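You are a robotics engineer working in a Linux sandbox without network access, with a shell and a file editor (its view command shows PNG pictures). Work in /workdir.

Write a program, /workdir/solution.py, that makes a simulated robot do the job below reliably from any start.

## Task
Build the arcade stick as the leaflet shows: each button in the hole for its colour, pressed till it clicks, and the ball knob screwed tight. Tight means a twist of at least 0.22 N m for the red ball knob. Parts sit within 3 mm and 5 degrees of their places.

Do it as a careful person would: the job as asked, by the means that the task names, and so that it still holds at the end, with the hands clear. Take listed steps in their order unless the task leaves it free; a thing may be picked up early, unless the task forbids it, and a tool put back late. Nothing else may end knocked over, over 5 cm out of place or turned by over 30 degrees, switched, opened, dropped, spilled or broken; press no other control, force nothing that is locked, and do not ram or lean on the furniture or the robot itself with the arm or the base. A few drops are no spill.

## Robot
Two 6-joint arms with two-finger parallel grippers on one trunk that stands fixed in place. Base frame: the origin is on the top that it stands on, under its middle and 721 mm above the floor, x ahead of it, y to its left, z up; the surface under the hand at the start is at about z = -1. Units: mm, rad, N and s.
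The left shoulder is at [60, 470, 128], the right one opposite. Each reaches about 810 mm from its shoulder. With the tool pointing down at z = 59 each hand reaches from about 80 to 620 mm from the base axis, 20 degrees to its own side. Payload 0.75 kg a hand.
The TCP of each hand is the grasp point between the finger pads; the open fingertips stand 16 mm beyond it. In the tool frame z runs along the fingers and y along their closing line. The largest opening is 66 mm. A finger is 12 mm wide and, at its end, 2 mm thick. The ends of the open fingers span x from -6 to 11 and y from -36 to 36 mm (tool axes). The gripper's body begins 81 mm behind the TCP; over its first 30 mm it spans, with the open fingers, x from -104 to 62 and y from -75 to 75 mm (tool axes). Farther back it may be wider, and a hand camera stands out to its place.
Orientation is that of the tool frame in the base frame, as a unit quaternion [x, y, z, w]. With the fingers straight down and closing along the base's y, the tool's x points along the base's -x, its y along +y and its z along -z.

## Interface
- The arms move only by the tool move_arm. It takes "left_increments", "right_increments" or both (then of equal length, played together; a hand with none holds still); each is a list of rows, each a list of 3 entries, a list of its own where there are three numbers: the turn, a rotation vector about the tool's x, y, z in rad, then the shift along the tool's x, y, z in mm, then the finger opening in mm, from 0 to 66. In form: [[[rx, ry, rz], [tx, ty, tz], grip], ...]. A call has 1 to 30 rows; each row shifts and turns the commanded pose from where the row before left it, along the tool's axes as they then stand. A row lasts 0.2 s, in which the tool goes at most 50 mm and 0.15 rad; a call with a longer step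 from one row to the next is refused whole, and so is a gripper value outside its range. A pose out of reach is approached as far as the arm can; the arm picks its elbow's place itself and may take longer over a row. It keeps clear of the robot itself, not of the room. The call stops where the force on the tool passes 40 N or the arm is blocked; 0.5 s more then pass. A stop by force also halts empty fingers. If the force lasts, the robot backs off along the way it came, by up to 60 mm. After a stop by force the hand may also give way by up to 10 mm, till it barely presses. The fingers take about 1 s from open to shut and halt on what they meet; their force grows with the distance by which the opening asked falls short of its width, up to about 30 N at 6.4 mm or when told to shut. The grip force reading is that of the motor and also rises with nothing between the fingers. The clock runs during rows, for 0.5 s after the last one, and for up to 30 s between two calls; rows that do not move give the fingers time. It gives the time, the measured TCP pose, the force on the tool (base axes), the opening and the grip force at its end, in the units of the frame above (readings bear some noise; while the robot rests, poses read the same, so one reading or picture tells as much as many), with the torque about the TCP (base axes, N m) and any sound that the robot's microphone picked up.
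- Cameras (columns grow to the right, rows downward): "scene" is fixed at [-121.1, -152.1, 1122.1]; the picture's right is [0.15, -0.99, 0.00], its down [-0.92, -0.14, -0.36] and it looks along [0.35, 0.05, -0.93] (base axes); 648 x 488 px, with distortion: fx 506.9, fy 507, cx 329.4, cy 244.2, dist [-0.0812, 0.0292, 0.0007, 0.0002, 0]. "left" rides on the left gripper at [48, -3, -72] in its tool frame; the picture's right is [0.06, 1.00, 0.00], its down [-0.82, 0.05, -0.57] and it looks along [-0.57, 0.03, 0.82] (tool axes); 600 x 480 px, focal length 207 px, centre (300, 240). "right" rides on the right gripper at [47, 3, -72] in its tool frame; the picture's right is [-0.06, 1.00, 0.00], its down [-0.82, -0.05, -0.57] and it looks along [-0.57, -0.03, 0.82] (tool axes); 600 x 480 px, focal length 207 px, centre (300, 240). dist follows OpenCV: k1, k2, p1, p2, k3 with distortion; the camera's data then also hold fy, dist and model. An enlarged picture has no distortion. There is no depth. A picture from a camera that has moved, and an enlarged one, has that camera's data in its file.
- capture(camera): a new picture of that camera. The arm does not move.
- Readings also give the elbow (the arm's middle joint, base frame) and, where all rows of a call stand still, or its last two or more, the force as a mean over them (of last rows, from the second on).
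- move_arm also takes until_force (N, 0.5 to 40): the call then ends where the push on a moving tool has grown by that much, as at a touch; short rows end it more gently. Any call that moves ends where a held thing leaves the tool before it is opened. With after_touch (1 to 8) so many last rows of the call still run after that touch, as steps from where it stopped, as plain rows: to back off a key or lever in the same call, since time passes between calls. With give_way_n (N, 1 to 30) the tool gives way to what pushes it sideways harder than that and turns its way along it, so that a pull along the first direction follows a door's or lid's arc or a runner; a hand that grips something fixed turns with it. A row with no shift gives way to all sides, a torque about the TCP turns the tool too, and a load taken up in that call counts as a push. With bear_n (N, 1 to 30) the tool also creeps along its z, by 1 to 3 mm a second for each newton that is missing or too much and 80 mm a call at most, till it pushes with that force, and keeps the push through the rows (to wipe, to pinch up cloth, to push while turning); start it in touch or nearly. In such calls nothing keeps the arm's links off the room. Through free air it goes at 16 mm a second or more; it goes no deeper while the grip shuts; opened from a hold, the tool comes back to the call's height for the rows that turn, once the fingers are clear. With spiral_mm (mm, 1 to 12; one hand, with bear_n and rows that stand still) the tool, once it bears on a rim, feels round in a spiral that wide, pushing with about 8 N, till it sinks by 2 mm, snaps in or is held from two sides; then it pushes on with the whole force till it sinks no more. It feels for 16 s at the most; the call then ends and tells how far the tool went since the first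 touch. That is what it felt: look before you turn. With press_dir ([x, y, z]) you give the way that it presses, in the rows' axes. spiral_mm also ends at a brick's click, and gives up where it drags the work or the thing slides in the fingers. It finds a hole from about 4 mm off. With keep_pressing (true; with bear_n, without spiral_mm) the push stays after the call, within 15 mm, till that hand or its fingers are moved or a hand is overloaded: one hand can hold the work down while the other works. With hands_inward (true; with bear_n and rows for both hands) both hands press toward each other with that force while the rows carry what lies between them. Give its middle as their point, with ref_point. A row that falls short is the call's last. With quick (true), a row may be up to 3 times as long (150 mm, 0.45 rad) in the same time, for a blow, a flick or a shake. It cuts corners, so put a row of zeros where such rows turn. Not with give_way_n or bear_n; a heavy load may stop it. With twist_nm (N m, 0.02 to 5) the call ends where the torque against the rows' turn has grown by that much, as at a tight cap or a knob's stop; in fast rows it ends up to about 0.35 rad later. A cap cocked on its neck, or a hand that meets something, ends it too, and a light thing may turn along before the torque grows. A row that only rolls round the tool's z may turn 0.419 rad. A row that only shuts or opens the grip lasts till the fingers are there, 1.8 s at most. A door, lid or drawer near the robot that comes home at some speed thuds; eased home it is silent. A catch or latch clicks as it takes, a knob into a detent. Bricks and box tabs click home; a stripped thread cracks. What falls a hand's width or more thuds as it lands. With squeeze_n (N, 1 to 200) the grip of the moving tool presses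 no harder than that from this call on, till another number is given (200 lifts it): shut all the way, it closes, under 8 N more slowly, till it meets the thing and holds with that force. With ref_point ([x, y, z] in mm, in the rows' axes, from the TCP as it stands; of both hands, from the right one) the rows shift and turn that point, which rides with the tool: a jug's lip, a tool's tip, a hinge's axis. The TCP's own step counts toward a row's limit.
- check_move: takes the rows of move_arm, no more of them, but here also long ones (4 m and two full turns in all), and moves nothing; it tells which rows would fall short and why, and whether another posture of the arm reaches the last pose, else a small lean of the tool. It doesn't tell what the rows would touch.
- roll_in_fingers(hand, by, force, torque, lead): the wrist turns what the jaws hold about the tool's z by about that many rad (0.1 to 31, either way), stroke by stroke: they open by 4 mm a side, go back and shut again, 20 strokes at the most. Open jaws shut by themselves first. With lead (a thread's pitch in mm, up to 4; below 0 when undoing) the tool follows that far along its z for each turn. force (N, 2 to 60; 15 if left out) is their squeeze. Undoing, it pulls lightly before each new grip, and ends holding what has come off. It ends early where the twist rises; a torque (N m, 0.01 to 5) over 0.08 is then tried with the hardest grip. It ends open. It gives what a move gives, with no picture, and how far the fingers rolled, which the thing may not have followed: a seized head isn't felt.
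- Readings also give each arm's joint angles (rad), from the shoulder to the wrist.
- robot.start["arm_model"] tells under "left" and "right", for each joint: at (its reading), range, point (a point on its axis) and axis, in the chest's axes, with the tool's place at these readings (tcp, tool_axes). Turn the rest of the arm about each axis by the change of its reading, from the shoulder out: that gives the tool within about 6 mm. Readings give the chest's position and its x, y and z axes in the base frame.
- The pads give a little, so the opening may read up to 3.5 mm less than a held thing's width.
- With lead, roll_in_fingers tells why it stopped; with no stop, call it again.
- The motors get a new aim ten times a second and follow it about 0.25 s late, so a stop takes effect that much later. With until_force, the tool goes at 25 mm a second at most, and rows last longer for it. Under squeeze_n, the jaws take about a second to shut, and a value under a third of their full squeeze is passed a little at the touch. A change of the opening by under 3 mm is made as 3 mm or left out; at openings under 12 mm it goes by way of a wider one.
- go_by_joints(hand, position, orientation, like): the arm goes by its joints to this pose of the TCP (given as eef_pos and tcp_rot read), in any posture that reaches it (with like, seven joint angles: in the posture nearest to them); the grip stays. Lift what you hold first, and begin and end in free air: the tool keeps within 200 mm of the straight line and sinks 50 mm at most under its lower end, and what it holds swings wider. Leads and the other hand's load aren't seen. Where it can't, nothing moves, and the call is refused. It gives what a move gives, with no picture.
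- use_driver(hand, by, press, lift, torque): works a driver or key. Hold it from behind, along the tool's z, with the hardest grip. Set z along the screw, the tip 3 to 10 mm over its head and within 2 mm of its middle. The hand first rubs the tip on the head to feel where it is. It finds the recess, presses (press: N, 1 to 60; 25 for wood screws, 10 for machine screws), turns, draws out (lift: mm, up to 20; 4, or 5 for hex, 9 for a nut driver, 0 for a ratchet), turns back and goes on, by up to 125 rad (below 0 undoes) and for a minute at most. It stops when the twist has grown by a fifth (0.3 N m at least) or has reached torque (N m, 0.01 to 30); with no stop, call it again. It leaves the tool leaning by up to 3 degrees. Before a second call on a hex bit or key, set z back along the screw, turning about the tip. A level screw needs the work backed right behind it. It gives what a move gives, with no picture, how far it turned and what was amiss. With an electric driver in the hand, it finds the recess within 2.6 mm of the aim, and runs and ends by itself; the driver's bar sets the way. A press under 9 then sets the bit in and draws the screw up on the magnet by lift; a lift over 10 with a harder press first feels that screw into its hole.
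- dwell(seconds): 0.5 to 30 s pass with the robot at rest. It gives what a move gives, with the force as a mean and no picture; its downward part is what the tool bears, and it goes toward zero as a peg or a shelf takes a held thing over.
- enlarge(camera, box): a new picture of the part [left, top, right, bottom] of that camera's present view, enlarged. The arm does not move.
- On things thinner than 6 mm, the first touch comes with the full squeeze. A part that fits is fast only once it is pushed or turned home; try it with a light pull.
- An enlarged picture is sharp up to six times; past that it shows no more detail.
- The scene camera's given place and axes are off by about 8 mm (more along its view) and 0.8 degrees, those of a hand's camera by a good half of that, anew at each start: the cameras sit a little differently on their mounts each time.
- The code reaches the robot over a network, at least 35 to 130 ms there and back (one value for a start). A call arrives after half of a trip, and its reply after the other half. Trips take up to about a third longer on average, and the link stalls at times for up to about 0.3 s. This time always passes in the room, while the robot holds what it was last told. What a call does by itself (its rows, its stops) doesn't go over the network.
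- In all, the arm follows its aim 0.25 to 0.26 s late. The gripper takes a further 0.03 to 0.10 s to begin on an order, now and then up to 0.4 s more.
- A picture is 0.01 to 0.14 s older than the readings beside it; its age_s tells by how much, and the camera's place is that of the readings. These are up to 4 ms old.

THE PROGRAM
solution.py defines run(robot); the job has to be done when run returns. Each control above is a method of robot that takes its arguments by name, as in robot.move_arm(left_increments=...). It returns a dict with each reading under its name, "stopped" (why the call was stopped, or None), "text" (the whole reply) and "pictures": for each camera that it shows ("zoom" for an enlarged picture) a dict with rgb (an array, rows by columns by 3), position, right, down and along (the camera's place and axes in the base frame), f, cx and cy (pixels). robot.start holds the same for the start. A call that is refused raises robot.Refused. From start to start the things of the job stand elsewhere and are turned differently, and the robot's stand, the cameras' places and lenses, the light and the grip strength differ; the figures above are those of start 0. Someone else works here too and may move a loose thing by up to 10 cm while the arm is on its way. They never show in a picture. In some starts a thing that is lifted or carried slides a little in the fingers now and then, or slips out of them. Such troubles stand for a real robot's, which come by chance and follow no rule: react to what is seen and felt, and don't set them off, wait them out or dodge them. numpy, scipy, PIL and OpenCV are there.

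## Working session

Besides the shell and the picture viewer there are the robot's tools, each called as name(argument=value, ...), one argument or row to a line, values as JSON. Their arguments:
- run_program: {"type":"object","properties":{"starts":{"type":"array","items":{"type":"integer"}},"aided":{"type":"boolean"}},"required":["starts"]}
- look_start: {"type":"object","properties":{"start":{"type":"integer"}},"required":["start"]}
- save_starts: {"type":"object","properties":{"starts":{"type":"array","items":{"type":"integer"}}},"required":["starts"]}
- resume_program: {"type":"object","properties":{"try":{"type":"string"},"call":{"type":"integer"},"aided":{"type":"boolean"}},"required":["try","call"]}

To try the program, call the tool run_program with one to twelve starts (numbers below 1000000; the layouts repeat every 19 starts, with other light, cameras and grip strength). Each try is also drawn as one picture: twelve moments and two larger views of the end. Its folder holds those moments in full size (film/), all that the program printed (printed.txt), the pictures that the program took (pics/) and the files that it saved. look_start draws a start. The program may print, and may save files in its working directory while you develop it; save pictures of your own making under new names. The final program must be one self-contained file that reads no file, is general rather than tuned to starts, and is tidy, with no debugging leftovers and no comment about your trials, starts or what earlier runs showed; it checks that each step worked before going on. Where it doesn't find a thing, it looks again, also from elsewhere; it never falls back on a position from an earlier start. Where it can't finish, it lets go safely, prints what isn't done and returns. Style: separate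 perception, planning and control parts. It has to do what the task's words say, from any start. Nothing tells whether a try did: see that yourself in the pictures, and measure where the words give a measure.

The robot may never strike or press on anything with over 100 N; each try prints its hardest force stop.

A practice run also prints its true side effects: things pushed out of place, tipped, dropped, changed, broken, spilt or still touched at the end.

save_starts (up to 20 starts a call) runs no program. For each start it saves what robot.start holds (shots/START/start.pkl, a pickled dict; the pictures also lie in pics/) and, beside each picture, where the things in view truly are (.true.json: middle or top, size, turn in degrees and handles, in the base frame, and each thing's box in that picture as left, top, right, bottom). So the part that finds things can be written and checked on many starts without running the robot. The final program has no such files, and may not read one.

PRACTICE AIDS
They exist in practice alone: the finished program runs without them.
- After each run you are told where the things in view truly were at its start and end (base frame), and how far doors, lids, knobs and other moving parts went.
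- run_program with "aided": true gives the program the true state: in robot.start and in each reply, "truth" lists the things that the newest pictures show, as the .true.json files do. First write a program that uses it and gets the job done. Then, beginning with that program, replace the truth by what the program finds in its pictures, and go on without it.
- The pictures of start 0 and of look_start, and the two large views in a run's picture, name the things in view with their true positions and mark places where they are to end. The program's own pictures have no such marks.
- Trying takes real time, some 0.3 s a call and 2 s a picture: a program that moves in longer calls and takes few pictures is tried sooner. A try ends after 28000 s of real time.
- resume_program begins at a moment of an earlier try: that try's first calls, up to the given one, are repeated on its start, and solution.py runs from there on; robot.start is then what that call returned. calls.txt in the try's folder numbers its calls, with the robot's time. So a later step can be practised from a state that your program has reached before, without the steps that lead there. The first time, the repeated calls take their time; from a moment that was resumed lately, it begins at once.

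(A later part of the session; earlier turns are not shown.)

```bash
cd /workdir/dev && wc -l src/* && cat src/40_control.py
```

```text
  145 src/00_head.py
  291 src/10_model.py
  583 src/20_percept.py
  284 src/30_plan.py
  239 src/40_control.py
  544 src/50_job.py
 2086 total


# ======================================================================================
# Control
# ======================================================================================

class Setback(Exception):
    """A step did not work; it may be tried again."""


class Arm:
    """One arm with its gripper and camera, moved in calibrated coordinates.

    Each joint trails its command by a band that depends on the way it last turned. The arm
    keeps track of the command, learns these bands and leads the joints by them.
    """

    STIFFNESS = np.array([300.0, 250.0, 540.0, 130.0, 130.0, 60.0])  # N m per rad
    MARGIN = np.array([1.5, 5, 4, 0, 0, 0]) / 1000                # doubt of the bands' edges
    TOUCH = 9.0                                                   # N, well over the friction

    def __init__(self, robot, side):
        self.robot, self.side = robot, side
        self.outward = 1 if side == "left" else -1
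        self.chain = Chain(robot.start["arm_model"][side], np.round(robot.start["chest position"]))
        self.offsets = np.zeros(6)
        self.balance = np.full(3, 4.0)
        self.command = self.chain.tool
        self.grip = min(WIDEST, robot.start[side + "_opening"])
        self.play_band = np.array([[-3, -27, -16, -1.5, -4.5, -4.5], [3, 2, 1.5, 1.5, 6, 4.5]]) / 1000
        self.snapped = False
        self.load = None
        self._read(robot.start)
        picture = robot.start["pictures"][side]
        self.mount = inverse(self.chain.tool) @ camera_pose(picture)
        self.lens = np.array([picture["f"], picture["cx"], picture["cy"]])

    def _call(self, control, **arguments):
        try:
            reply = control(**arguments)
        except self.robot.Refused as refusal:
            raise Setback(f"the robot refused: {refusal}") from refusal
        heard = str(reply.get("heard") or "")
        self.snapped = (self.snapped or "snap" in heard or "click" in heard) and "pop" not in heard
        return reply

    def _read(self, reply):
        self.reply = reply
        joints = np.array(reply[self.side + "_joint angles"])[Chain.JOINTS]
        tool, jacobian = self.chain.solve(joints)
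        self.joints = joints + np.linalg.pinv(jacobian[:3]) @ (reply[self.side + "_eef_pos"]
                                                               - tool[:3, 3])
        self.opening = reply[self.side + "_opening"]
        self.twist = reply[self.side + "_torque"][2]
        self.force = np.array(reply.get(self.side + "_mean force", reply[self.side + "_force"]))

    @property
    def pose(self):
        return self.chain.pose_at(self.joints + self.offsets)

    @property
    def lead(self):
        """How far each joint's command is ahead of the joint."""
        commanded = self.chain.joints_for(self.command, self.joints)
        return np.zeros(6) if commanded is None else commanded - self.joints

    def bands(self, joints):
        """The leads at which the joints turn back and on; the shoulder's grow with its load."""
        return self.play_band - np.outer((0.023, 0.006), np.eye(6)[1]) * np.sin(joints[1])

    def joints_for(self, pose, guess):
        joints = self.chain.joints_for(pose, guess + self.offsets)
        return None if joints is None else joints - self.offsets

    def posture(self, pose):
        """The joint angles for a pose with the fingers more or less down, or None."""
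        radial = radial_heading(self, pose[:3, 3])
        roll = wrapped(bearing(np.cross(pose[:3, 1], UP)) - radial)
        return self.joints_for(pose, (-self.outward * radial, 0.3, 1.4, 0, 1.4, self.outward * roll))

    def line(self, joints, goal, step):
        """Joint angles on a straight line to a goal; the wrist turns the way its stops allow."""
        last = self.posture(goal)
        if last is None:
            raise Setback(f"a pose is out of the {self.side} arm's reach")
        start = self.chain.pose_at(joints + self.offsets)
        way = six(inverse(start) @ goal)
        count = int(max(norm(way[:3]) / step, norm(way[3:]) / 0.12)) + 1
        for share in np.arange(1, count + 1) / count:
            swung = joints + share * (last - joints)
            pose = self.chain.pose_at(swung + self.offsets)
            pose[:3, 3] = between(start, goal, share)[:3, 3]
            straight = self.joints_for(pose, swung)
            yield swung if straight is None else straight

    def look(self, box=None, fingers=False):
        """A new picture, enlarged if a box is given; the fingers are masked unless wanted."""
        if box is None:
            picture = self._call(self.robot.capture, camera=self.side)["pictures"][self.side]
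        else:
            picture = self._call(self.robot.enlarge, camera=self.side, box=box)["pictures"]["zoom"]
        view = View(picture, self.pose @ self.mount, self.joints, self.opening, self.balance)
        if not fingers:
            for outline in finger_outlines(self.opening):
                view.hide(carry(self.pose, outline), convex=False)
        return view

    def look_closely(self, points, margin):
        """An enlarged picture that shows the points with so many mm round them."""
        local = carry(inverse(self.pose @ self.mount), points)
        pixels = self.lens[1:] + self.lens[0] * local[:, :2] / np.maximum(local[:, 2:], 20)
        size = np.ptp(pixels, axis=0) + 2 * margin * self.lens[0] / local[:, 2].mean()
        half = np.clip(max(size / (600, 480)), 0.25, 0.9) * np.array([300, 240])
        middle = np.clip((pixels.min(0) + pixels.max(0)) / 2, half, (600, 480) - half)
        return self.look(np.r_[middle - half, middle + half].round().astype(int).tolist())

    def play(self, commands, pause=0, turn=0.145, **options):
        """Sends commanded poses as rows; tells whether they ran without a stop."""
        poses = [self.command]
        for goal in commands:
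            start, step = poses[-1], six(inverse(poses[-1]) @ goal)
            count = int(max(norm(step[:3]) / 48, norm(step[3:]) / turn)) + 1
            poses += [between(start, goal, (k + 1) / count) for k in range(count)]
        poses += poses[-1:] * pause
        for first in range(0, len(poses) - 1, 30):
            batch = poses[first:first + 31]
            steps = [six(inverse(a) @ b) for a, b in zip(batch, batch[1:])]
            rows = [[step[3:].round(7).tolist(), step[:3].round(5).tolist(), float(self.grip)]
                    for step in steps]
            self._read(self._call(self.robot.move_arm, **{self.side + "_increments": rows}, **options))
            self.command = batch[-1]
            if self.reply["stopped"] or "out of reach" in self.reply["text"]:
                self.rebase()
                return False
        return True

    def follow(self, path, pause=0, **options):
        """Sends commanded joint angles."""
        return self.play([self.chain.pose_at(joints) for joints in path], pause, **options)

    def move(self, *goals, step=36.0, pause=0, grip=None):
        """Goes through the goals on straight lines in free air, by at most step mm a row."""
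        joints, lead, path, run = self.joints, self.lead, [], np.zeros(6)
        for goal in goals:
            for following in self.line(joints, goal, step):
                turn, joints, bands = following - joints, following, self.bands(following)
                run = np.where(run * turn > 0, run + turn, turn)
                lead = np.clip(lead + turn / 0.002 * (bands[1] - bands[0]), *bands)
                path.append(joints + lead)
        self.grip = self.grip if grip is None else float(np.clip(grip, 0, WIDEST))
        if not self.follow(path, pause):
            raise Setback(f"the {self.side} arm was stopped on its way")
        short = np.clip(joints - self.joints, -0.005, 0.005)
        self.play_band += 0.1 * short * np.array([run < -0.02, run > 0.02])

    def levers(self, point):
        """How a point of the tool shifts, and the tool turns, for a turn of each joint."""
        tool, jacobian = self.chain.solve(self.joints + self.offsets)
        jacobian[:3] += np.cross(jacobian[3:].T, tool[:3, :3] @ point).T
        return jacobian

    def miss(self, goal, point):
        return carry(goal, point) - carry(self.pose, point)

    def step_down(self, drop, goal, point, gain=0.7, pause=0):
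        """Lowers the hand, while waist and wrist swing a point of the tool toward its goal.

        The joints stick and slip, so they follow a small correction only as part of a real move.
        """
        levers = self.levers(point)
        turn = np.linalg.solve(levers, (0, 0, -drop, 0, 0, 0))
        steering = np.r_[self.miss(goal, point)[:2], six(goal @ inverse(self.pose))[5]]
        turn[[0, 4, 5]] += gain * np.linalg.solve(levers[[0, 1, 5]][:, [0, 4, 5]], steering)
        low, high = self.bands(self.joints) + np.outer((1, -1), self.MARGIN)
        lead = self.lead
        swing = np.r_[turn[0], max(turn[1], 0), turn[2], 0, 0, 0] / 0.0015 * abs(high - low)
        lead = np.clip(lead + swing, np.minimum(lead, low), np.maximum(lead, high))
        shares = np.linspace(0, 1, int(drop / 8) + 2)
        return self.follow([self.joints + lead + share * turn for share in shares], pause)

    def lower(self, goal, point, step=6.0):
        """Steps down to a goal; tells whether it got there without bearing on something."""
        gap = -self.miss(goal, point)[2]
        for _ in range(20):
            if gap < 1.0:
                return True
            drop = gap / max(round(gap / step), 1)
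            unstopped = self.step_down(drop, goal, point)
            before, gap = gap, -self.miss(goal, point)[2]
            if not unstopped or self.force[2] > self.TOUCH * (1 if before - gap < 0.7 * drop else 2):
                break
        return False

    def approach(self, goal, point, sideways):
        """Comes down on a goal in free air, and again if it ends too low or too far aside."""
        if norm(self.miss(goal, point)[:2]) > 3.5:
            self.move(raised(goal, max(-self.miss(goal, point)[2] - 8, 16)), step=12)
        for attempt in range(4):
            if attempt:
                self.move(raised(goal, 15), step=15)
            if not self.lower(goal, point):
                if self.miss(goal, point)[2] < -3:
                    raise Setback(f"the {self.side} hand met something on its way down")
                return self.relax()
            miss = self.miss(goal, point)
            if norm(miss[:2]) < sideways and miss[2] < 2.2:
                return

    def press(self, force, point=FINGERTIP):
        """Bears down harder and harder up to this force, or till something snaps home."""
        for _ in range(2 + int(force / 4)):
            if self.snapped or self.force[2] > force:
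                return
            more = min(7, force + 3 - self.force[2])
            turn = -more * self.levers(point)[2] / 1000 / self.STIFFNESS
            if not self.follow([self.joints + self.lead + turn * share for share in (0.5, 1)], pause=2):
                return

    def spin(self, angle):
        """Rolls the wrist, clockwise from above; gives the twist against it."""
        self.play([self.command @ frame(turn=angle * share * UP) for share in (0.5, 1)], 2, 0.41)
        return self.twist

    def relax(self):
        """Takes the load off the motors, so that the hand rests where it is."""
        self.follow([self.joints + self.bands(self.joints).mean(0)])

    def open_to(self, opening, **options):
        self.grip = float(np.clip(opening, 0, WIDEST))
        self.play([], pause=2, **options)

    def rebase(self):
        """Sets the command anew where the arm stands, after calls that leave it unknown."""
        pose = self.chain.pose_at(self.joints + self.bands(self.joints).mean(0))
        self._read(self._call(
            self.robot.go_by_joints, hand=self.side, position=pose[:3, 3].tolist(),
            orientation=Rotation.from_matrix(pose[:3, :3]).as_quat().tolist(),
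            like=list(self.reply[self.side + "_joint angles"])))
        self.command = pose
```

```bash
cd /workdir/dev && cat build.sh && cat dbg.py
```

```text
#!/bin/bash
# build.sh [experiment.py]  -> ../solution.py with logging ; build.sh final -> clean
cd /workdir/dev
cat src/*.py > lib.py
if [ "$1" = final ]; then cp lib.py ../solution.py; else cat lib.py $1 dbg.py > ../solution.py; fi
python3 -c "import ast;ast.parse(open('../solution.py').read())" && wc -l ../solution.py


# ---------------------------------------------------------------- development only
import pickle as _pickle, time as _time, traceback as _tb
np.set_printoptions(precision=2, suppress=True, linewidth=220)
_OUT = [None]; _LOG = [None]
def D(*a):
    print(f'[{len(_LOG[0].calls)-1:4d} {_LOG[0].t:6.1f}]' if _LOG[0] else '', *a, file=_OUT[0], flush=True)
class _Log:
    def __init__(s, robot): s._r = robot; s.start = robot.start; s.Refused = robot.Refused; s.calls = [('start', {}, s.slim(robot.start))]; s.t = 0; s.views = {}; s.notes = []
    def slim(s, r):
        r = dict(r); r['pictures'] = {k: {a: b for a, b in v.items() if a != 'rgb'} for k, v in r.get('pictures', {}).items()}; return r
    def __getattr__(s, n):
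        def f(**kw):
            cutoff = n == 'move_arm' and globals().get('_drop', lambda kw: None)(kw)
            r = getattr(s._r, n)(**kw)
            if cutoff: r['stopped'] = 'TEST DROP'
            if n == 'enlarge' and 'truth' in r: s.truth = r['truth']
            s.calls.append((n, kw, s.slim(r))); s.t = r.get('time_s', s.t); return r
        return f
    def save(s): _pickle.dump((s.calls, s.views, s.notes), open('log.pkl', 'wb'))
_look = Arm.look
def _look2(self, *a, **k):
    v = _look(self, *a, **k); v.id = len(_LOG[0].calls) - 1
    _LOG[0].views[v.id] = dict(side=self.side, pose=v.pose, joints=v.joints, opening=v.opening, balance=self.balance, tool=self.pose); return v
Arm.look = _look2

import functools as _ft, io as _io, os as _os
def _hook(owner, name, after=None, before=None):
    g = globals(); f = g[name] if owner is None else getattr(owner, name)
    @_ft.wraps(f)
    def w(*a, **k):
        if before: before(*a, **k)
        r = f(*a, **k)
        if after:
            try: after(r, *a, **k)
            except Exception: D('HOOK', name, _tb.format_exc()[-300:])
        return r
    g.__setitem__(name, w) if owner is None else setattr(owner, name, w)
def _r(x, n=1): return np.round(np.asarray(x, float), n).tolist()
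def _note(*a): _LOG[0].notes.append(a)
_JOB = [None]; _STEP = [None]
def _rel(a):
    j, st = _JOB[0], _STEP[0]
    if j is None or st is None: return ''
    P = carry(a.pose, a.load.hold[:3, 3] if a.load else FINGERTIP) - j.scene.place_of(st, 0)[:3, 3]
    return ('foot ' if a.load else 'tip ') + str(_r(P)) if norm(P[:2]) < 40 else ''
def _snd(a): return {k: v for k, v in a.reply.items() if not k.startswith(('left', 'right', 'chest', 'text', 'pict', 'time', 'truth', 'arm_model', 'stops so')) and v} or ''
class _P(_pickle.Pickler):
    def persistent_id(s, o):
        if o is _LOG[0]: return 'robot'
        if isinstance(o, type) and globals().get(o.__name__) is o and o.__module__ == __name__: return o.__name__
class _U(_pickle.Unpickler):
    def persistent_load(s, p): return _LOG[0] if p == 'robot' else globals()[p]
_BASE = [0]
def _ckpt(job, step):
    _JOB[0], _STEP[0] = job, step; n = _BASE[0] + len(_LOG[0].calls) - 1
    with open(f'ck{n}.pkl', 'wb') as f: _P(f).dump(job)
    D('=== STEP', job.steps.index(step), step.kind.name, 'ck', n); _LOG[0].save()
_hook(Job, 'fit', before=_ckpt)
_hook(Setback, '__init__', before=lambda s, *a: D('SETBACK', *a))
_hook(None, 'fit_fingers', lambda r, v, m: D('fingers', r.shown, r.matched, _r(six(m @ r.pose) * [1, 1, 1, 1e3, 1e3, 1e3])))
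_hook(None, 'find_case_freely', lambda r, v: r or D('NO CASE', v.id))
_hook(None, 'calibrate', lambda k, c, f, S: (D('cal', _r(k.offsets * 1e3), _r(six(k.case), 2), round(k.scale, 4), _r(k.misfit), [int(s[2]) for s in S]), _note('cal', vars(k), S, vars(f))))
_hook(Job, 'prepare', lambda r, j: D('scene', _r(six(j.scene.case), 2), j.scene.scale, [_r(a.offsets[0] * 1e3) for a in j.arms.values()]))
def _items(r): return [(i.kind.name.replace(' button', '').replace('large ', ''), *_r(i.pose[:3, 3], 0), _r(i.merit, 2), *([f'tilt{tilt(i.pose):.2f}' + '?' * (not i.sure)] * int(tilt(i.pose) > .1 or not i.sure))) for i in r]
def _true(i):
    t = min(vars(_LOG[0]).get('truth', []), key=lambda t: norm(np.array(t.get('centre', (9e3,) * 3)) - i.middle), default=None)
    return t and ('TRUE', t['name'], _r(np.array(t['centre']) - i.middle, 0), _r(np.radians(t.get('tilt', 0)), 2))
def _surveyed(r, j, *a, **k):
    sc, n = j.scene, max(_LOG[0].views, default=0); D('parts', n, _items(sc.loose)); _note('parts', n, [(i.kind.name, i.pose, i.merit) for i in sc.loose], sc.scale, sc.case, len(sc.fitted))
_hook(Job, 'survey', _surveyed)
_hook(None, 'refit_tumbled', lambda r, vs, sc, i: (D('inspected', [v.id for v in vs], _items([i, r]), _true(r)), [_note('loose', v.id, [(i.kind.name, r.pose, r.merit)], sc.scale, sc.case, i.pose) for v in vs]))
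_hook(None, 'plan_set_down', lambda r, arm, sc, k, h, spot, *a: a or D('set down', _r(spot[:3, 3]), r and (_r(np.degrees(r[0])), _r(tilt(r[1]), 2))))
_hook(None, 'refit_loose', lambda r, v, sc, i: (D('loose', v.id, _r(r.merit, 2), 'd', _r((r.pose - i.pose)[:3, 3]), 'over board', _r(r.pose[2, 3] - sc.board)), _note('loose', v.id, [(i.kind.name, r.pose, r.merit)], sc.scale, sc.case, i.pose)))
def _held(r, v, k, tool, hold):
    h = inverse(tool) @ r.pose; D('held', v.id, _r(r.merit, 2), 'waist', _r(carry(h, k.waist * UP)), 'tilt', _r(np.degrees(h[:2, 2])), 'open', v.opening); _note('held', v.id, [(k.name, r.pose, r.merit)], _JOB[0].scene.scale, tool, hold)
_hook(None, 'refit_held', _held)
_hook(None, 'refit_case', lambda r, v, sc, g, *a: (D('case', v.id, r and (int(r.shown), r.matched, _r(six(inverse(g) @ r.pose) * [1, 1, 1, 1e3, 1e3, 1e3]))), _note('case', v.id, r.pose if r else g, sc.scale, len(sc.fitted), g)))
_hook(Job, 'take', before=lambda j, i, g: D('take', g.arm.side, _r(i.pose[:3, 3]), 'heading', _r(np.degrees(g.heading)), 'lean', _r(g.lean, 2)))
_hook(Arm, 'move', lambda r, a, *g, **k: _JOB[0] and D('  move', a.side[0], _r(a.pose[:3, 3], 0), 'err', _r((a.pose - g[-1])[:3, 3]), 'F', _r(a.force, 0), _rel(a), _snd(a)))
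_hook(Arm, 'step_down', lambda r, a, t, g, p, *b, **k: _JOB[0] and D('  down', _r(t), 'err', _r(-a.miss(g, p)), 'F', _r(a.force, 0), _rel(a), _snd(a)))
_hook(Arm, 'press', lambda r, a, f, *b, **k: D('  press', f, a.snapped, 'F', _r(a.force), _rel(a), _snd(a)))
_hook(Arm, 'relax', lambda r, a: D('  relax F', _r(a.force), _rel(a), _snd(a)))
_hook(Arm, 'open_to', lambda r, a, o, **k: _JOB[0] and D('  open', _r(o), a.opening, a.reply[a.side + '_grasp_force'], _rel(a), _snd(a)))
_hook(Arm, 'spin', lambda r, a, x: D('  spin', _r(x, 2), 'twist', r, 'F', _r(a.force, 0), a.opening, _rel(a), _snd(a)))
def _fitted(r, v, sc, st):
    D('fitted', v.id, _r(r.merit, 2), _r(six(inverse(sc.place_of(st, st.seat)) @ r.pose) * [1, 1, 1, 1e3, 1e3, 1e3])); _note('fitted', v.id, [(st.kind.name, r.pose, r.merit)], sc.scale, sc.case)
_hook(None, 'refit_fitted', _fitted)
_hook(Arm, '_call', lambda r, a, c, **k: r.get('stopped') and D('STOPPED', r['stopped'][:200]))
_run = run
def run(robot):
    _OUT[0] = open('out.txt', 'w'); r = _LOG[0] = _Log(robot); t = _time.time()
    try:
        if robot.start['time_s'] > 0 and 'RESUME' in globals():
            _BASE[0] = RESUME[1]; job = _JOB[0] = _U(open(f'/workdir/runs/{RESUME[0]}/ck{RESUME[1]}.pkl', 'rb')).load()
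            job.steps = leaflet(job.scene.scale); K = {s.kind.name: s.kind for s in job.steps}; job.done = job.steps[:len(job.done)]; job.scene.fitted = job.steps[:len(job.scene.fitted)]
            for i in job.scene.loose: i.kind = K[i.kind.name]
            globals().get('resumed', Job.work)(job); job.withdraw()
        else: _run(r)
    except SystemExit: pass
    except Exception: D(_tb.format_exc()); print(_tb.format_exc()[-700:])
    finally: r.save(); print('calls', len(r.calls), 'sim', r.t, 'real', round(_time.time() - t), 'cpu', round(_time.process_time()))
```

```bash
cd /workdir/dev && cat src/50_job.py
```

```text
# ======================================================================================
# The job
# ======================================================================================

GENTLE_SQUEEZE = 14  # N; the pads slip on the ball well before it is tight
FULL_SQUEEZE = 200
TIGHT = 0.30         # N m beyond the free-running twist, with room over the 0.22 asked for
NUDGES = [(0, 0), (0, 0), (0.9, 0), (-0.9, 0), (0, 0.9), (0, -0.9)]
TROUBLES = (Setback, np.linalg.LinAlgError, cv2.error)


@dataclass
class Load:
    """A part in a hand: its pose in the tool frame, and where it was taken from."""

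    kind: Kind
    hold: np.ndarray
    source: np.ndarray

    @property
    def foot(self):
        return self.hold[:3, 3]

    @property
    def askew(self):
        """Whether it was taken as it had tumbled; the bar's flat sides square it in the pads."""
        return tilt(self.source) > TUMBLED and self.kind.role != "rest"


class Job:
    """Looks, takes and fits, one step of the leaflet after the other."""

    def __init__(self, robot):
        self.arms = {side: Arm(robot, side) for side in ("left", "right")}
        self.active = self.arms["right"]
        self.scene = None
        self.steps = leaflet(1.0)
        self.done = []

    @property
    def clicked(self):
        return any(arm.snapped for arm in self.arms.values())

    def nearest_arms(self, point):
        return sorted(self.arms.values(), key=lambda arm: norm(arm.chain.shoulder[:2] - point[:2]))

    # ---------------------------------------------------------------- getting ready

    def prepare(self):
        for arm in self.arms.values():
            arm.rebase()
        found = {arm: self.calibrate(arm) for arm in (self.arms["right"], self.arms["left"])}
        first, second = found.values()
        scale = (first.scale + second.scale) / 2
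        for arm, result in found.items():
            if apart(first.case, second.case) > 15:
                self.scene = Scene(result.case, scale)
                self.find_case(arm)
                result.case = self.scene.case
        self.scene = Scene(self.join_frames(found), scale)
        self.steps = leaflet(scale)

    def park(self, arm):
        goal = pointing_down((250, arm.outward * 380, 210), -arm.outward * 0.6)
        if norm((arm.pose - goal)[:3, 3]) > 30:
            arm.move(within_reach(arm, at_height(arm.pose, max(arm.pose[2, 3], 170))), goal)

    def make_way_for(self, arm):
        for other in self.arms.values():
            if other is not arm:
                self.park(other)
        self.active = arm

    def calibrate(self, arm):
        """Finds the camera's mount from the fingers, then the joints' errors from the case."""
        self.make_way_for(arm)
        for x, y in ((280, 0), (370, 0), (200, 0), (280, 100), (280, -100)):
            goal = looking_at(arm, np.array([x, y, CASE_HEIGHT]), 280, 0)
            if goal is None:
                continue
            arm.move(goal)
            views = []
            for opening in (8, 36, 64):
                arm.open_to(opening)
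                views.append(arm.look([120, 130, 480, 418], fingers=True))
            fingers = fit_fingers(views, arm.mount)
            if fingers.support < 0.6:
                continue
            arm.mount = inverse(fingers.pose)
            sightings = self.sight_case(arm)
            if len(sightings) < 6:
                continue
            result = calibrate(arm.chain, fingers, sightings)
            if np.median(result.misfit) < 3:
                arm.offsets, arm.mount = result.offsets, result.mount
                return result
        raise Setback("the case was not found")

    def sight_case(self, arm):
        """Looks at the case from where the hand is and from seven other postures."""
        sightings, case, stay = [], None, 0
        for posture in (None, (290, 0, 0.45), (210, -0.9, 0.25), (200, 0, 0), (330, 0.2, 0.7),
                        (190, 0, 0.45), (200, 1.05, 0.25), (190, 1.7, -0.1)):
            if posture:
                distance, turn, lean = posture
                middle = np.r_[case[:2, 3], CASE_HEIGHT]
                goal = looking_at(arm, middle, distance,
                                  radial_heading(arm, middle) + arm.outward * turn, lean)
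                if goal is None:
                    continue
                arm.move(goal, pause=2)
            view = arm.look()
            fit = find_case_freely(view)
            if fit is None and case is None:
                break
            if fit:
                stay += case is not None and apart(case, fit.pose) > 28
                if case is None:
                    arm.balance = arm.balance * plate_balance(view, fit.pose)
                case = fit.pose
                sightings.append((view.joints, inverse(view.pose) @ case, stay))
        return sightings

    @staticmethod
    def join_frames(found):
        """Turns each arm's frame about its waist so that both have the case at one place."""
        swings = [np.cross(arm.chain.axes[0], result.case[:3, 3] - arm.chain.shoulder)[:2]
                  for arm, result in found.items()]
        first, second = (result.case for result in found.values())
        turns = np.linalg.lstsq(np.c_[swings[0], -swings[1]], (second - first)[:2, 3], rcond=0.1)[0]
        for arm, turn in zip(found, turns):
            arm.offsets[0] += turn
        waist = frame(arm.chain.shoulder)
        case = waist @ frame(turn=arm.chain.axes[0] * turn) @ inverse(waist) @ second
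        return at_height(case, (first + second)[2, 3] / 2)

    # ---------------------------------------------------------------- looking

    @staticmethod
    def carried(arm):
        return arm.load and Item(arm.load.kind, arm.pose @ arm.load.hold)

    def travel(self, arm, goal, grip=None):
        self.make_way_for(arm)
        arm.move(*route(arm, self.scene, goal, self.carried(arm)), pause=2, grip=grip)

    def look_past_load(self, arm, box=None):
        view = arm.look(box)
        if arm.load:
            view.hide(self.carried(arm).hull())
        return view

    def survey(self, place, distance=310, lost=None):
        """Looks down on a place and notes anew what stands there, or lies there of a lost kind."""
        target = np.array([*place[:2], self.scene.board])
        arm = self.nearest_arms(target)[0]
        goal = looking_at(arm, target, distance, -arm.outward * 1.5, ahead=0.08)
        if goal is None:
            return
        self.travel(arm, goal, None if arm.load else WIDEST)
        view = self.look_past_load(arm, [100, 0, 500, 320])
        kinds = dict.fromkeys(step.kind for step in self.steps if step not in self.scene.fitted)
        seen = [item for kind in kinds for item in find_standing(view, self.scene, kind)]
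        if lost:
            seen += find_tumbled(view, self.scene, lost, seen)
        for item in seen:
            item.sure &= not (item.kind is lost and lost.role == "ball")
        elsewhere = [item for item in self.scene.loose if norm((item.middle - target)[:2]) > 70]
        self.scene.loose = distinct(elsewhere + seen)

    def inspect(self, item):
        """Looks at a tumbled part from several sides; tells whether it is really there."""
        arm, views = self.nearest_arms(item.middle)[0], []
        for turn in (-2.2, -0.75, 0.75, 2.2):
            heading = radial_heading(arm, item.middle) + turn
            goal = looking_at(arm, item.middle, 240, heading, 0.3, ahead=0.42)
            if goal is not None:
                self.travel(arm, goal, WIDEST)
                views.append(arm.look_closely(item.hull(), 25))
        seen = views and refit_tumbled(views, self.scene, item)
        if seen and seen.merit > 0.6 and not any(overlap(seen, part) for part in self.scene.assembled()):
            item.pose, item.merit, item.sure = seen.pose, seen.merit, True
        else:
            self.scene.loose.remove(item)
        self.scene.loose = distinct(self.scene.loose)
        return item in self.scene.loose

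    def find(self, kind):
        """A loose part of this kind; if none is known, looks on its board and then all round."""
        def preference(item):
            return self.scene.over_plate(item.middle) + item.merit - abs(item.pose[1, 3]) / 500

        board = [(290, 230), (290, 360)]
        bench = [(290, 70), (370, 280), (180, 260), (290, 450), (420, 20), (290, -120), (290, -320)]
        for places in [[], board] + [[place] for place in bench]:
            for x, y in places:
                self.survey((x, self.arms[kind.side].outward * y),
                            lost=None if places is board else kind)
            for item in sorted(self.scene.loose, key=preference, reverse=True):
                if item.kind is kind and item in self.scene.loose and (item.sure or self.inspect(item)):
                    return item
        raise Setback("it was not found")

    def recheck(self, arm, item):
        """Looks at a loose part from close by and notes where it is."""
        seen = refit_loose(arm.look_closely(item.hull(), 20), self.scene, item)
        if seen.merit < 0.6:
            self.scene.loose.remove(item)
            raise Setback("it is not where it was seen")
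        item.pose, item.merit = seen.pose, seen.merit

    def check_load(self, arm):
        """Looks at the part in the hand and notes how it sits."""
        if not self.holds(arm):
            raise Setback("it is not in the fingers")
        view = arm.look_closely(self.carried(arm).hull(), 12)
        seen = refit_held(view, arm.load.kind, arm.pose, arm.load.hold)
        if seen.merit > 0.5:
            arm.load.hold = inverse(arm.pose) @ seen.pose

    @staticmethod
    def holds(arm):
        return arm.opening > 2 * arm.load.kind.shape.radius - 10

    def check_case(self, arm, step):
        """Looks at the case near a step's place; tells whether it is about where it was."""
        fit = refit_case(self.look_past_load(arm), self.scene, self.scene.case)
        if fit:
            place = frame((*step.place, 0))
            self.scene.case = frame((fit.pose @ place)[:3, 3],
                                    bearing(fit.pose[:, 0]) * UP) @ inverse(place)
        return fit is not None

    def find_case(self, arm):
        """Looks for the case after it has been moved; a camera behind the bar would see too little."""
        middle = self.scene.case[:3, 3]
        if arm.load and arm.load.kind.role == "rest":
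            arm = next(other for other in self.arms.values() if other is not arm)
        for shift in ((0, 0), (90, 0), (-70, 0), (0, 100), (0, -100)):
            goal = looking_at(arm, middle + (*shift, 0), 320, -arm.outward * 0.2, ahead=0.04)
            if goal is None:
                continue
            self.travel(arm, goal)
            fit = find_case_again(self.look_past_load(arm), self.scene)
            if fit:
                self.scene.case = frame(fit.pose[:3, 3], bearing(fit.pose[:, 0]) * UP)
                return
        raise Setback("the case was not found")

    def check_fitted(self, arm, step):
        """Looks at a part that has been put on; gives how far it stands over its seat."""
        seat = Item(step.kind, self.scene.place_of(step, step.seat))
        seen = refit_fitted(arm.look_closely(seat.hull(), 16), self.scene, step)
        if seen.merit < 0.5 or apart(seen.pose, seat.pose) > 3:
            return None
        return (seen.hull() - seat.hull())[:, 2].max()

    # ---------------------------------------------------------------- taking

    def take(self, item, grip):
        arm, kind, hold = grip.arm, item.kind, hold_for(item.kind, grip.lean)
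        waist = carry(hold, kind.waist * UP)

        def tool():
            return tool_for(item.pose, aligned(kind, item.pose, grip.heading), hold)

        arm.rebase()
        self.travel(arm, raised(tool(), HOVER), 2 * kind.shape.radius + 14)
        self.recheck(arm, item)
        room = lowest_tip(tool()) - self.scene.floor_under(item)
        arm.approach(raised(tool(), max(3 - room, 0)), waist, 0.7 if kind.role == "ball" else 1.5)
        if room < 1:
            arm.lower(raised(tool(), -room - 0.5), waist)
            arm.relax()
        arm.open_to(0, squeeze_n=GENTLE_SQUEEZE if kind.role == "ball" else FULL_SQUEEZE)
        self.scene.loose.remove(item)
        if not -8 < arm.opening - 2 * kind.shape.radius < 2:
            raise Setback("the fingers did not close on it")
        arm.load = Load(kind, inverse(arm.pose) @ tool() @ hold, item.pose)
        arm.load.hold[1, 3] = 0
        arm.move(raised(tool(), HOVER), step=12, pause=1)
        self.check_load(arm)

    @staticmethod
    def let_go(arm, rise=HOVER):
        load, arm.load = arm.load, None
        arm.relax()
        arm.open_to(2 * load.kind.shape.radius + 7)
        arm.move(raised(arm.pose, 14), within_reach(arm, raised(arm.pose, rise)), step=14, pause=1)

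    def put_down(self, arm, spot):
        load = arm.load
        plan = plan_set_down(arm, self.scene, load.kind, load.hold, spot)
        if plan is None:
            raise Setback("there is no room to put it down")
        heading, attitude = plan

        def tool():
            return tool_for(spot, heading, load.hold @ inverse(attitude))

        self.travel(arm, raised(tool(), OFFER))
        self.check_load(arm)
        arm.approach(raised(tool(), 4), load.foot, 2)
        arm.lower(raised(tool(), -1), load.foot)
        pose = self.carried(arm).pose
        if load.askew or tilt(pose) > TUMBLED or load.kind.role == "ball":
            self.scene.loose.append(Item(load.kind, pose, sure=False))
        else:
            self.scene.loose.append(Item(load.kind, at_height(upright(pose), spot[2, 3])))
        self.let_go(arm)

    def fetch(self, step):
        """Gets the step's part into a hand that reaches its place, by way of the plate if need be."""
        for _ in range(6):
            arm = self.active
            if arm.load:
                heading = fitting_heading(arm, self.scene, step, arm.load.hold)
                if heading is not None and not arm.load.askew:
                    return arm
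                self.put_down(arm, free_spot(self.arms.values(), self.scene, self.carried(arm)))
            item = self.find(step.kind)
            grip = plan_take(self.nearest_arms(item.middle), self.scene, item, step)
            if grip is None:
                break
            self.take(item, grip)
        raise Setback("it is out of reach")

    # ---------------------------------------------------------------- putting on

    def tool_at(self, step, height, heading, hold):
        """The tool's pose with the held part's foot at a height over the step's place."""
        place = self.scene.place_of(step, height)
        return tool_for(place, aligned(step.kind, place, heading), hold)

    def offer(self, arm, step):
        """Brings the held part over its place and looks at both; gives the hand's heading."""
        for _ in range(3):
            heading = fitting_heading(arm, self.scene, step, arm.load.hold)
            if heading is None:
                raise Setback("its place is out of reach")
            self.travel(arm, self.tool_at(step, step.entry + OFFER, heading, arm.load.hold))
            self.check_load(arm)
            if self.check_case(arm, step):
                return heading
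            self.find_case(arm)
        raise Setback("the case was not found")

    def enter(self, arm, step, entry):
        """Starts the held part into its hole or onto its pin; tells whether it went."""
        role, foot = step.kind.role, arm.load.foot
        arm.approach(raised(entry, 2.5), foot, 1.3 if role in ("washer", "sleeve") else 0.8)
        if role != "ball":
            return arm.lower(raised(entry, -5), foot, 8)
        arm.step_down(4.5 - arm.miss(entry, foot)[2], entry, foot, gain=0.5)
        self.check_load(arm)
        return (self.carried(arm).pose - self.scene.place_of(step, step.entry))[2, 3] < -1.7

    def put_on(self, step):
        role = step.kind.role
        for nudge in NUDGES:
            arm = self.fetch(step)
            heading = self.offer(arm, step)
            entry = self.tool_at(step, step.entry, heading, arm.load.hold)
            if self.enter(arm, step, frame((*nudge, 0)) @ entry):
                break
            if role == "ball":
                # A push rolls the ball in the fingers; on its flat it stands up straight again.
                self.put_down(arm, free_spot([arm], self.scene, self.carried(arm)))
        else:
            raise Setback("it does not go in")
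        rise = self.slide_down(arm, step, self.tool_at(step, step.seat, heading, arm.load.hold))
        self.scene.fitted.append(step)
        self.let_go(arm)
        if role == "button":
            self.press_home(arm, step, rise)

    def slide_down(self, arm, step, seat):
        """Takes an entered part down to where it is let go; gives the height left to its seat.

        A button is let go before it clicks, since fingers that hold it could pull it out again.
        """
        role, foot = step.kind.role, arm.load.foot
        rise = 0 if role == "rest" else max(self.scene.case[2, 3] + 3 - lowest_tip(seat), 4.5)
        goal = raised(seat, rise)
        if role in ("washer", "sleeve"):
            arm.lower(goal, foot, 8)
        elif role != "ball":
            arm.step_down(max(-arm.miss(goal, foot)[2], 1), goal, foot, gain=0)
        if role == "rest":
            arm.press(12, foot)
        return rise

    # ---------------------------------------------------------------- making fast

    def visit(self, step, opening):
        """Brings an empty hand over a part that has been put on; gives the arm and the part's rise."""
        for _ in range(2):
            grip = plan_visit(self.nearest_arms(self.scene.place_of(step, 0)[:3, 3]), self.scene, step)
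            if grip is None:
                raise Setback("its place is out of reach")
            arm, hold = grip.arm, hold_for(step.kind, grip.lean)
            self.travel(arm, self.tool_at(step, max(step.seat + HOVER, step.entry + 8),
                                          grip.heading, hold), opening)
            rise = self.check_fitted(arm, step) if self.check_case(arm, step) else None
            if rise is not None:
                return arm, rise
            self.find_case(arm)
        self.scene.fitted.remove(step)
        raise Setback("it is not in its place")

    def press_home(self, arm, step, rise):
        """Presses with the fingertips on the top of a part that is up to rise mm over its seat."""
        kind, solid = step.kind, step.kind.role in ("button", "rest")
        top = self.scene.place_of(step, step.seat + kind.shape.height)[:3, 3]
        touch = frame(top - (*carry(arm.pose, FINGERTIP)[:2], lowest_tip(arm.pose))) @ arm.pose
        arm.open_to(6 if solid else kind.shape.radius + 3.5)
        arm.approach(raised(touch, rise + 3), FINGERTIP, 2)
        arm.lower(raised(touch, -1), FINGERTIP)
        arm.press(33 if solid else 12)
        arm.relax()
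        arm.move(raised(touch, 22), step=11)

    def seat(self, step):
        """Makes sure that a pushed part is home: a button by its click, the others by a look."""
        button = step.kind.role == "button"
        if button and self.clicked:
            return
        arm, rise = self.visit(step, WIDEST)
        if button or rise > 1.5:
            self.press_home(arm, step, rise)
            arm.open_to(2 * step.kind.shape.radius + 14)
            rise = 0 if button and self.clicked else self.check_fitted(arm, step)
            if rise is None or rise > (0.6 if button else 2.5):
                raise Setback("it is not down on its seat")

    def screw(self, step):
        """Runs the ball down its thread with a gentle grip, then tightens it with a hard one."""
        kind, centre = step.kind, np.zeros(3)
        opening = 2 * kind.shape.radius + 14
        arm, rise = self.visit(step, opening)
        running = []
        for _ in range(22):
            arm.spin(arm.joints[5] - 2.45)
            middle = self.scene.place_of(step, step.seat + rise + kind.waist)[:3, 3]
            arm.approach(pointing_down(middle, bearing(-arm.pose[:, 0])), centre, 1.5)
            arm.open_to(0, squeeze_n=GENTLE_SQUEEZE)
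            if rise > 3.3:
                arm.press(7, centre)
            running.append(arm.spin(4.0))
            tight = rise < 2.5 and self.tighten(arm, np.clip(np.median(running), 0, 0.12))
            arm.relax()
            arm.open_to(opening)
            arm.move(pointing_down(middle + 13 * UP, bearing(-arm.pose[:, 0])), pause=1)
            rise = self.check_fitted(arm, step)
            if rise is None:
                raise Setback("it is not on the shaft")
            if tight:
                return
        raise Setback("it does not get tight")

    @staticmethod
    def tighten(arm, free):
        """Turns on in small steps while the twist rises; tells whether the ball got tight."""
        arm.open_to(0, squeeze_n=FULL_SQUEEZE)
        most = 0.0
        for count in range(13):
            most = max(most, arm.spin(0.07) - free)
            if most > 1.2 * TIGHT or (count >= 2 and most < 0.12):
                break
        return most > TIGHT

    # ---------------------------------------------------------------- the whole

    def regroup(self, step):
        """After a setback: frees the hand and looks for what it may have lost."""
        arm = self.active
        under = frame(carry(arm.pose, FINGERTIP))
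        arm.rebase()
        arm.open_to(arm.grip)
        if arm.load and self.holds(arm):
            return
        dropped, arm.load = arm.load, None
        arm.open_to(arm.opening + 7)
        place = self.scene.place_of(step, 0)
        if dropped and apart(under, place) < 8:
            self.scene.fitted.append(step)
        if step not in self.scene.fitted:
            self.survey(under[:3, 3], 250, lost=step.kind)
            if apart(under, place) < 25:
                self.scene.loose = distinct(self.scene.loose + [Item(step.kind, place, 0, sure=False)])

    def fit(self, step):
        """Does one step, in several attempts if need be."""
        for arm in self.arms.values():
            arm.snapped = False
        for attempt in range(10):
            try:
                if attempt:
                    self.regroup(step)
                if step not in self.scene.fitted:
                    self.put_on(step)
                return self.screw(step) if step.kind.role == "ball" else self.seat(step)
            except TROUBLES as trouble:
                print(f"{step.kind.name}: {trouble}")
        raise Setback(f"gave up on the {step.kind.name}")

    def work(self):
        for step in self.steps[len(self.done):]:
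            self.fit(step)
            self.done.append(step)

    def put_back(self, arm):
        if arm.load:
            self.put_down(arm, arm.load.source)

    def stand_clear(self, arm):
        if arm.load:
            self.let_go(arm)
        else:
            arm.open_to(arm.opening + 7)
        self.park(arm)

    def withdraw(self):
        """Puts back what is still held and takes both hands clear."""
        arms = sorted(self.arms.values(), key=lambda arm: arm is not self.active)
        for arm, action in itertools.product(arms, (self.put_back, self.stand_clear)):
            try:
                action(arm)
            except TROUBLES as trouble:
                print(f"withdrawing: {trouble}")


def run(robot):
    job = Job(robot)
    try:
        job.prepare()
        job.work()
    except TROUBLES as trouble:
        print(f"Stopped: {trouble}.")
    job.withdraw()
    left = [step.kind.name for step in job.steps[len(job.done):]]
    print("Not done: " + ", ".join(left) if left else "The arcade stick is built.")
```

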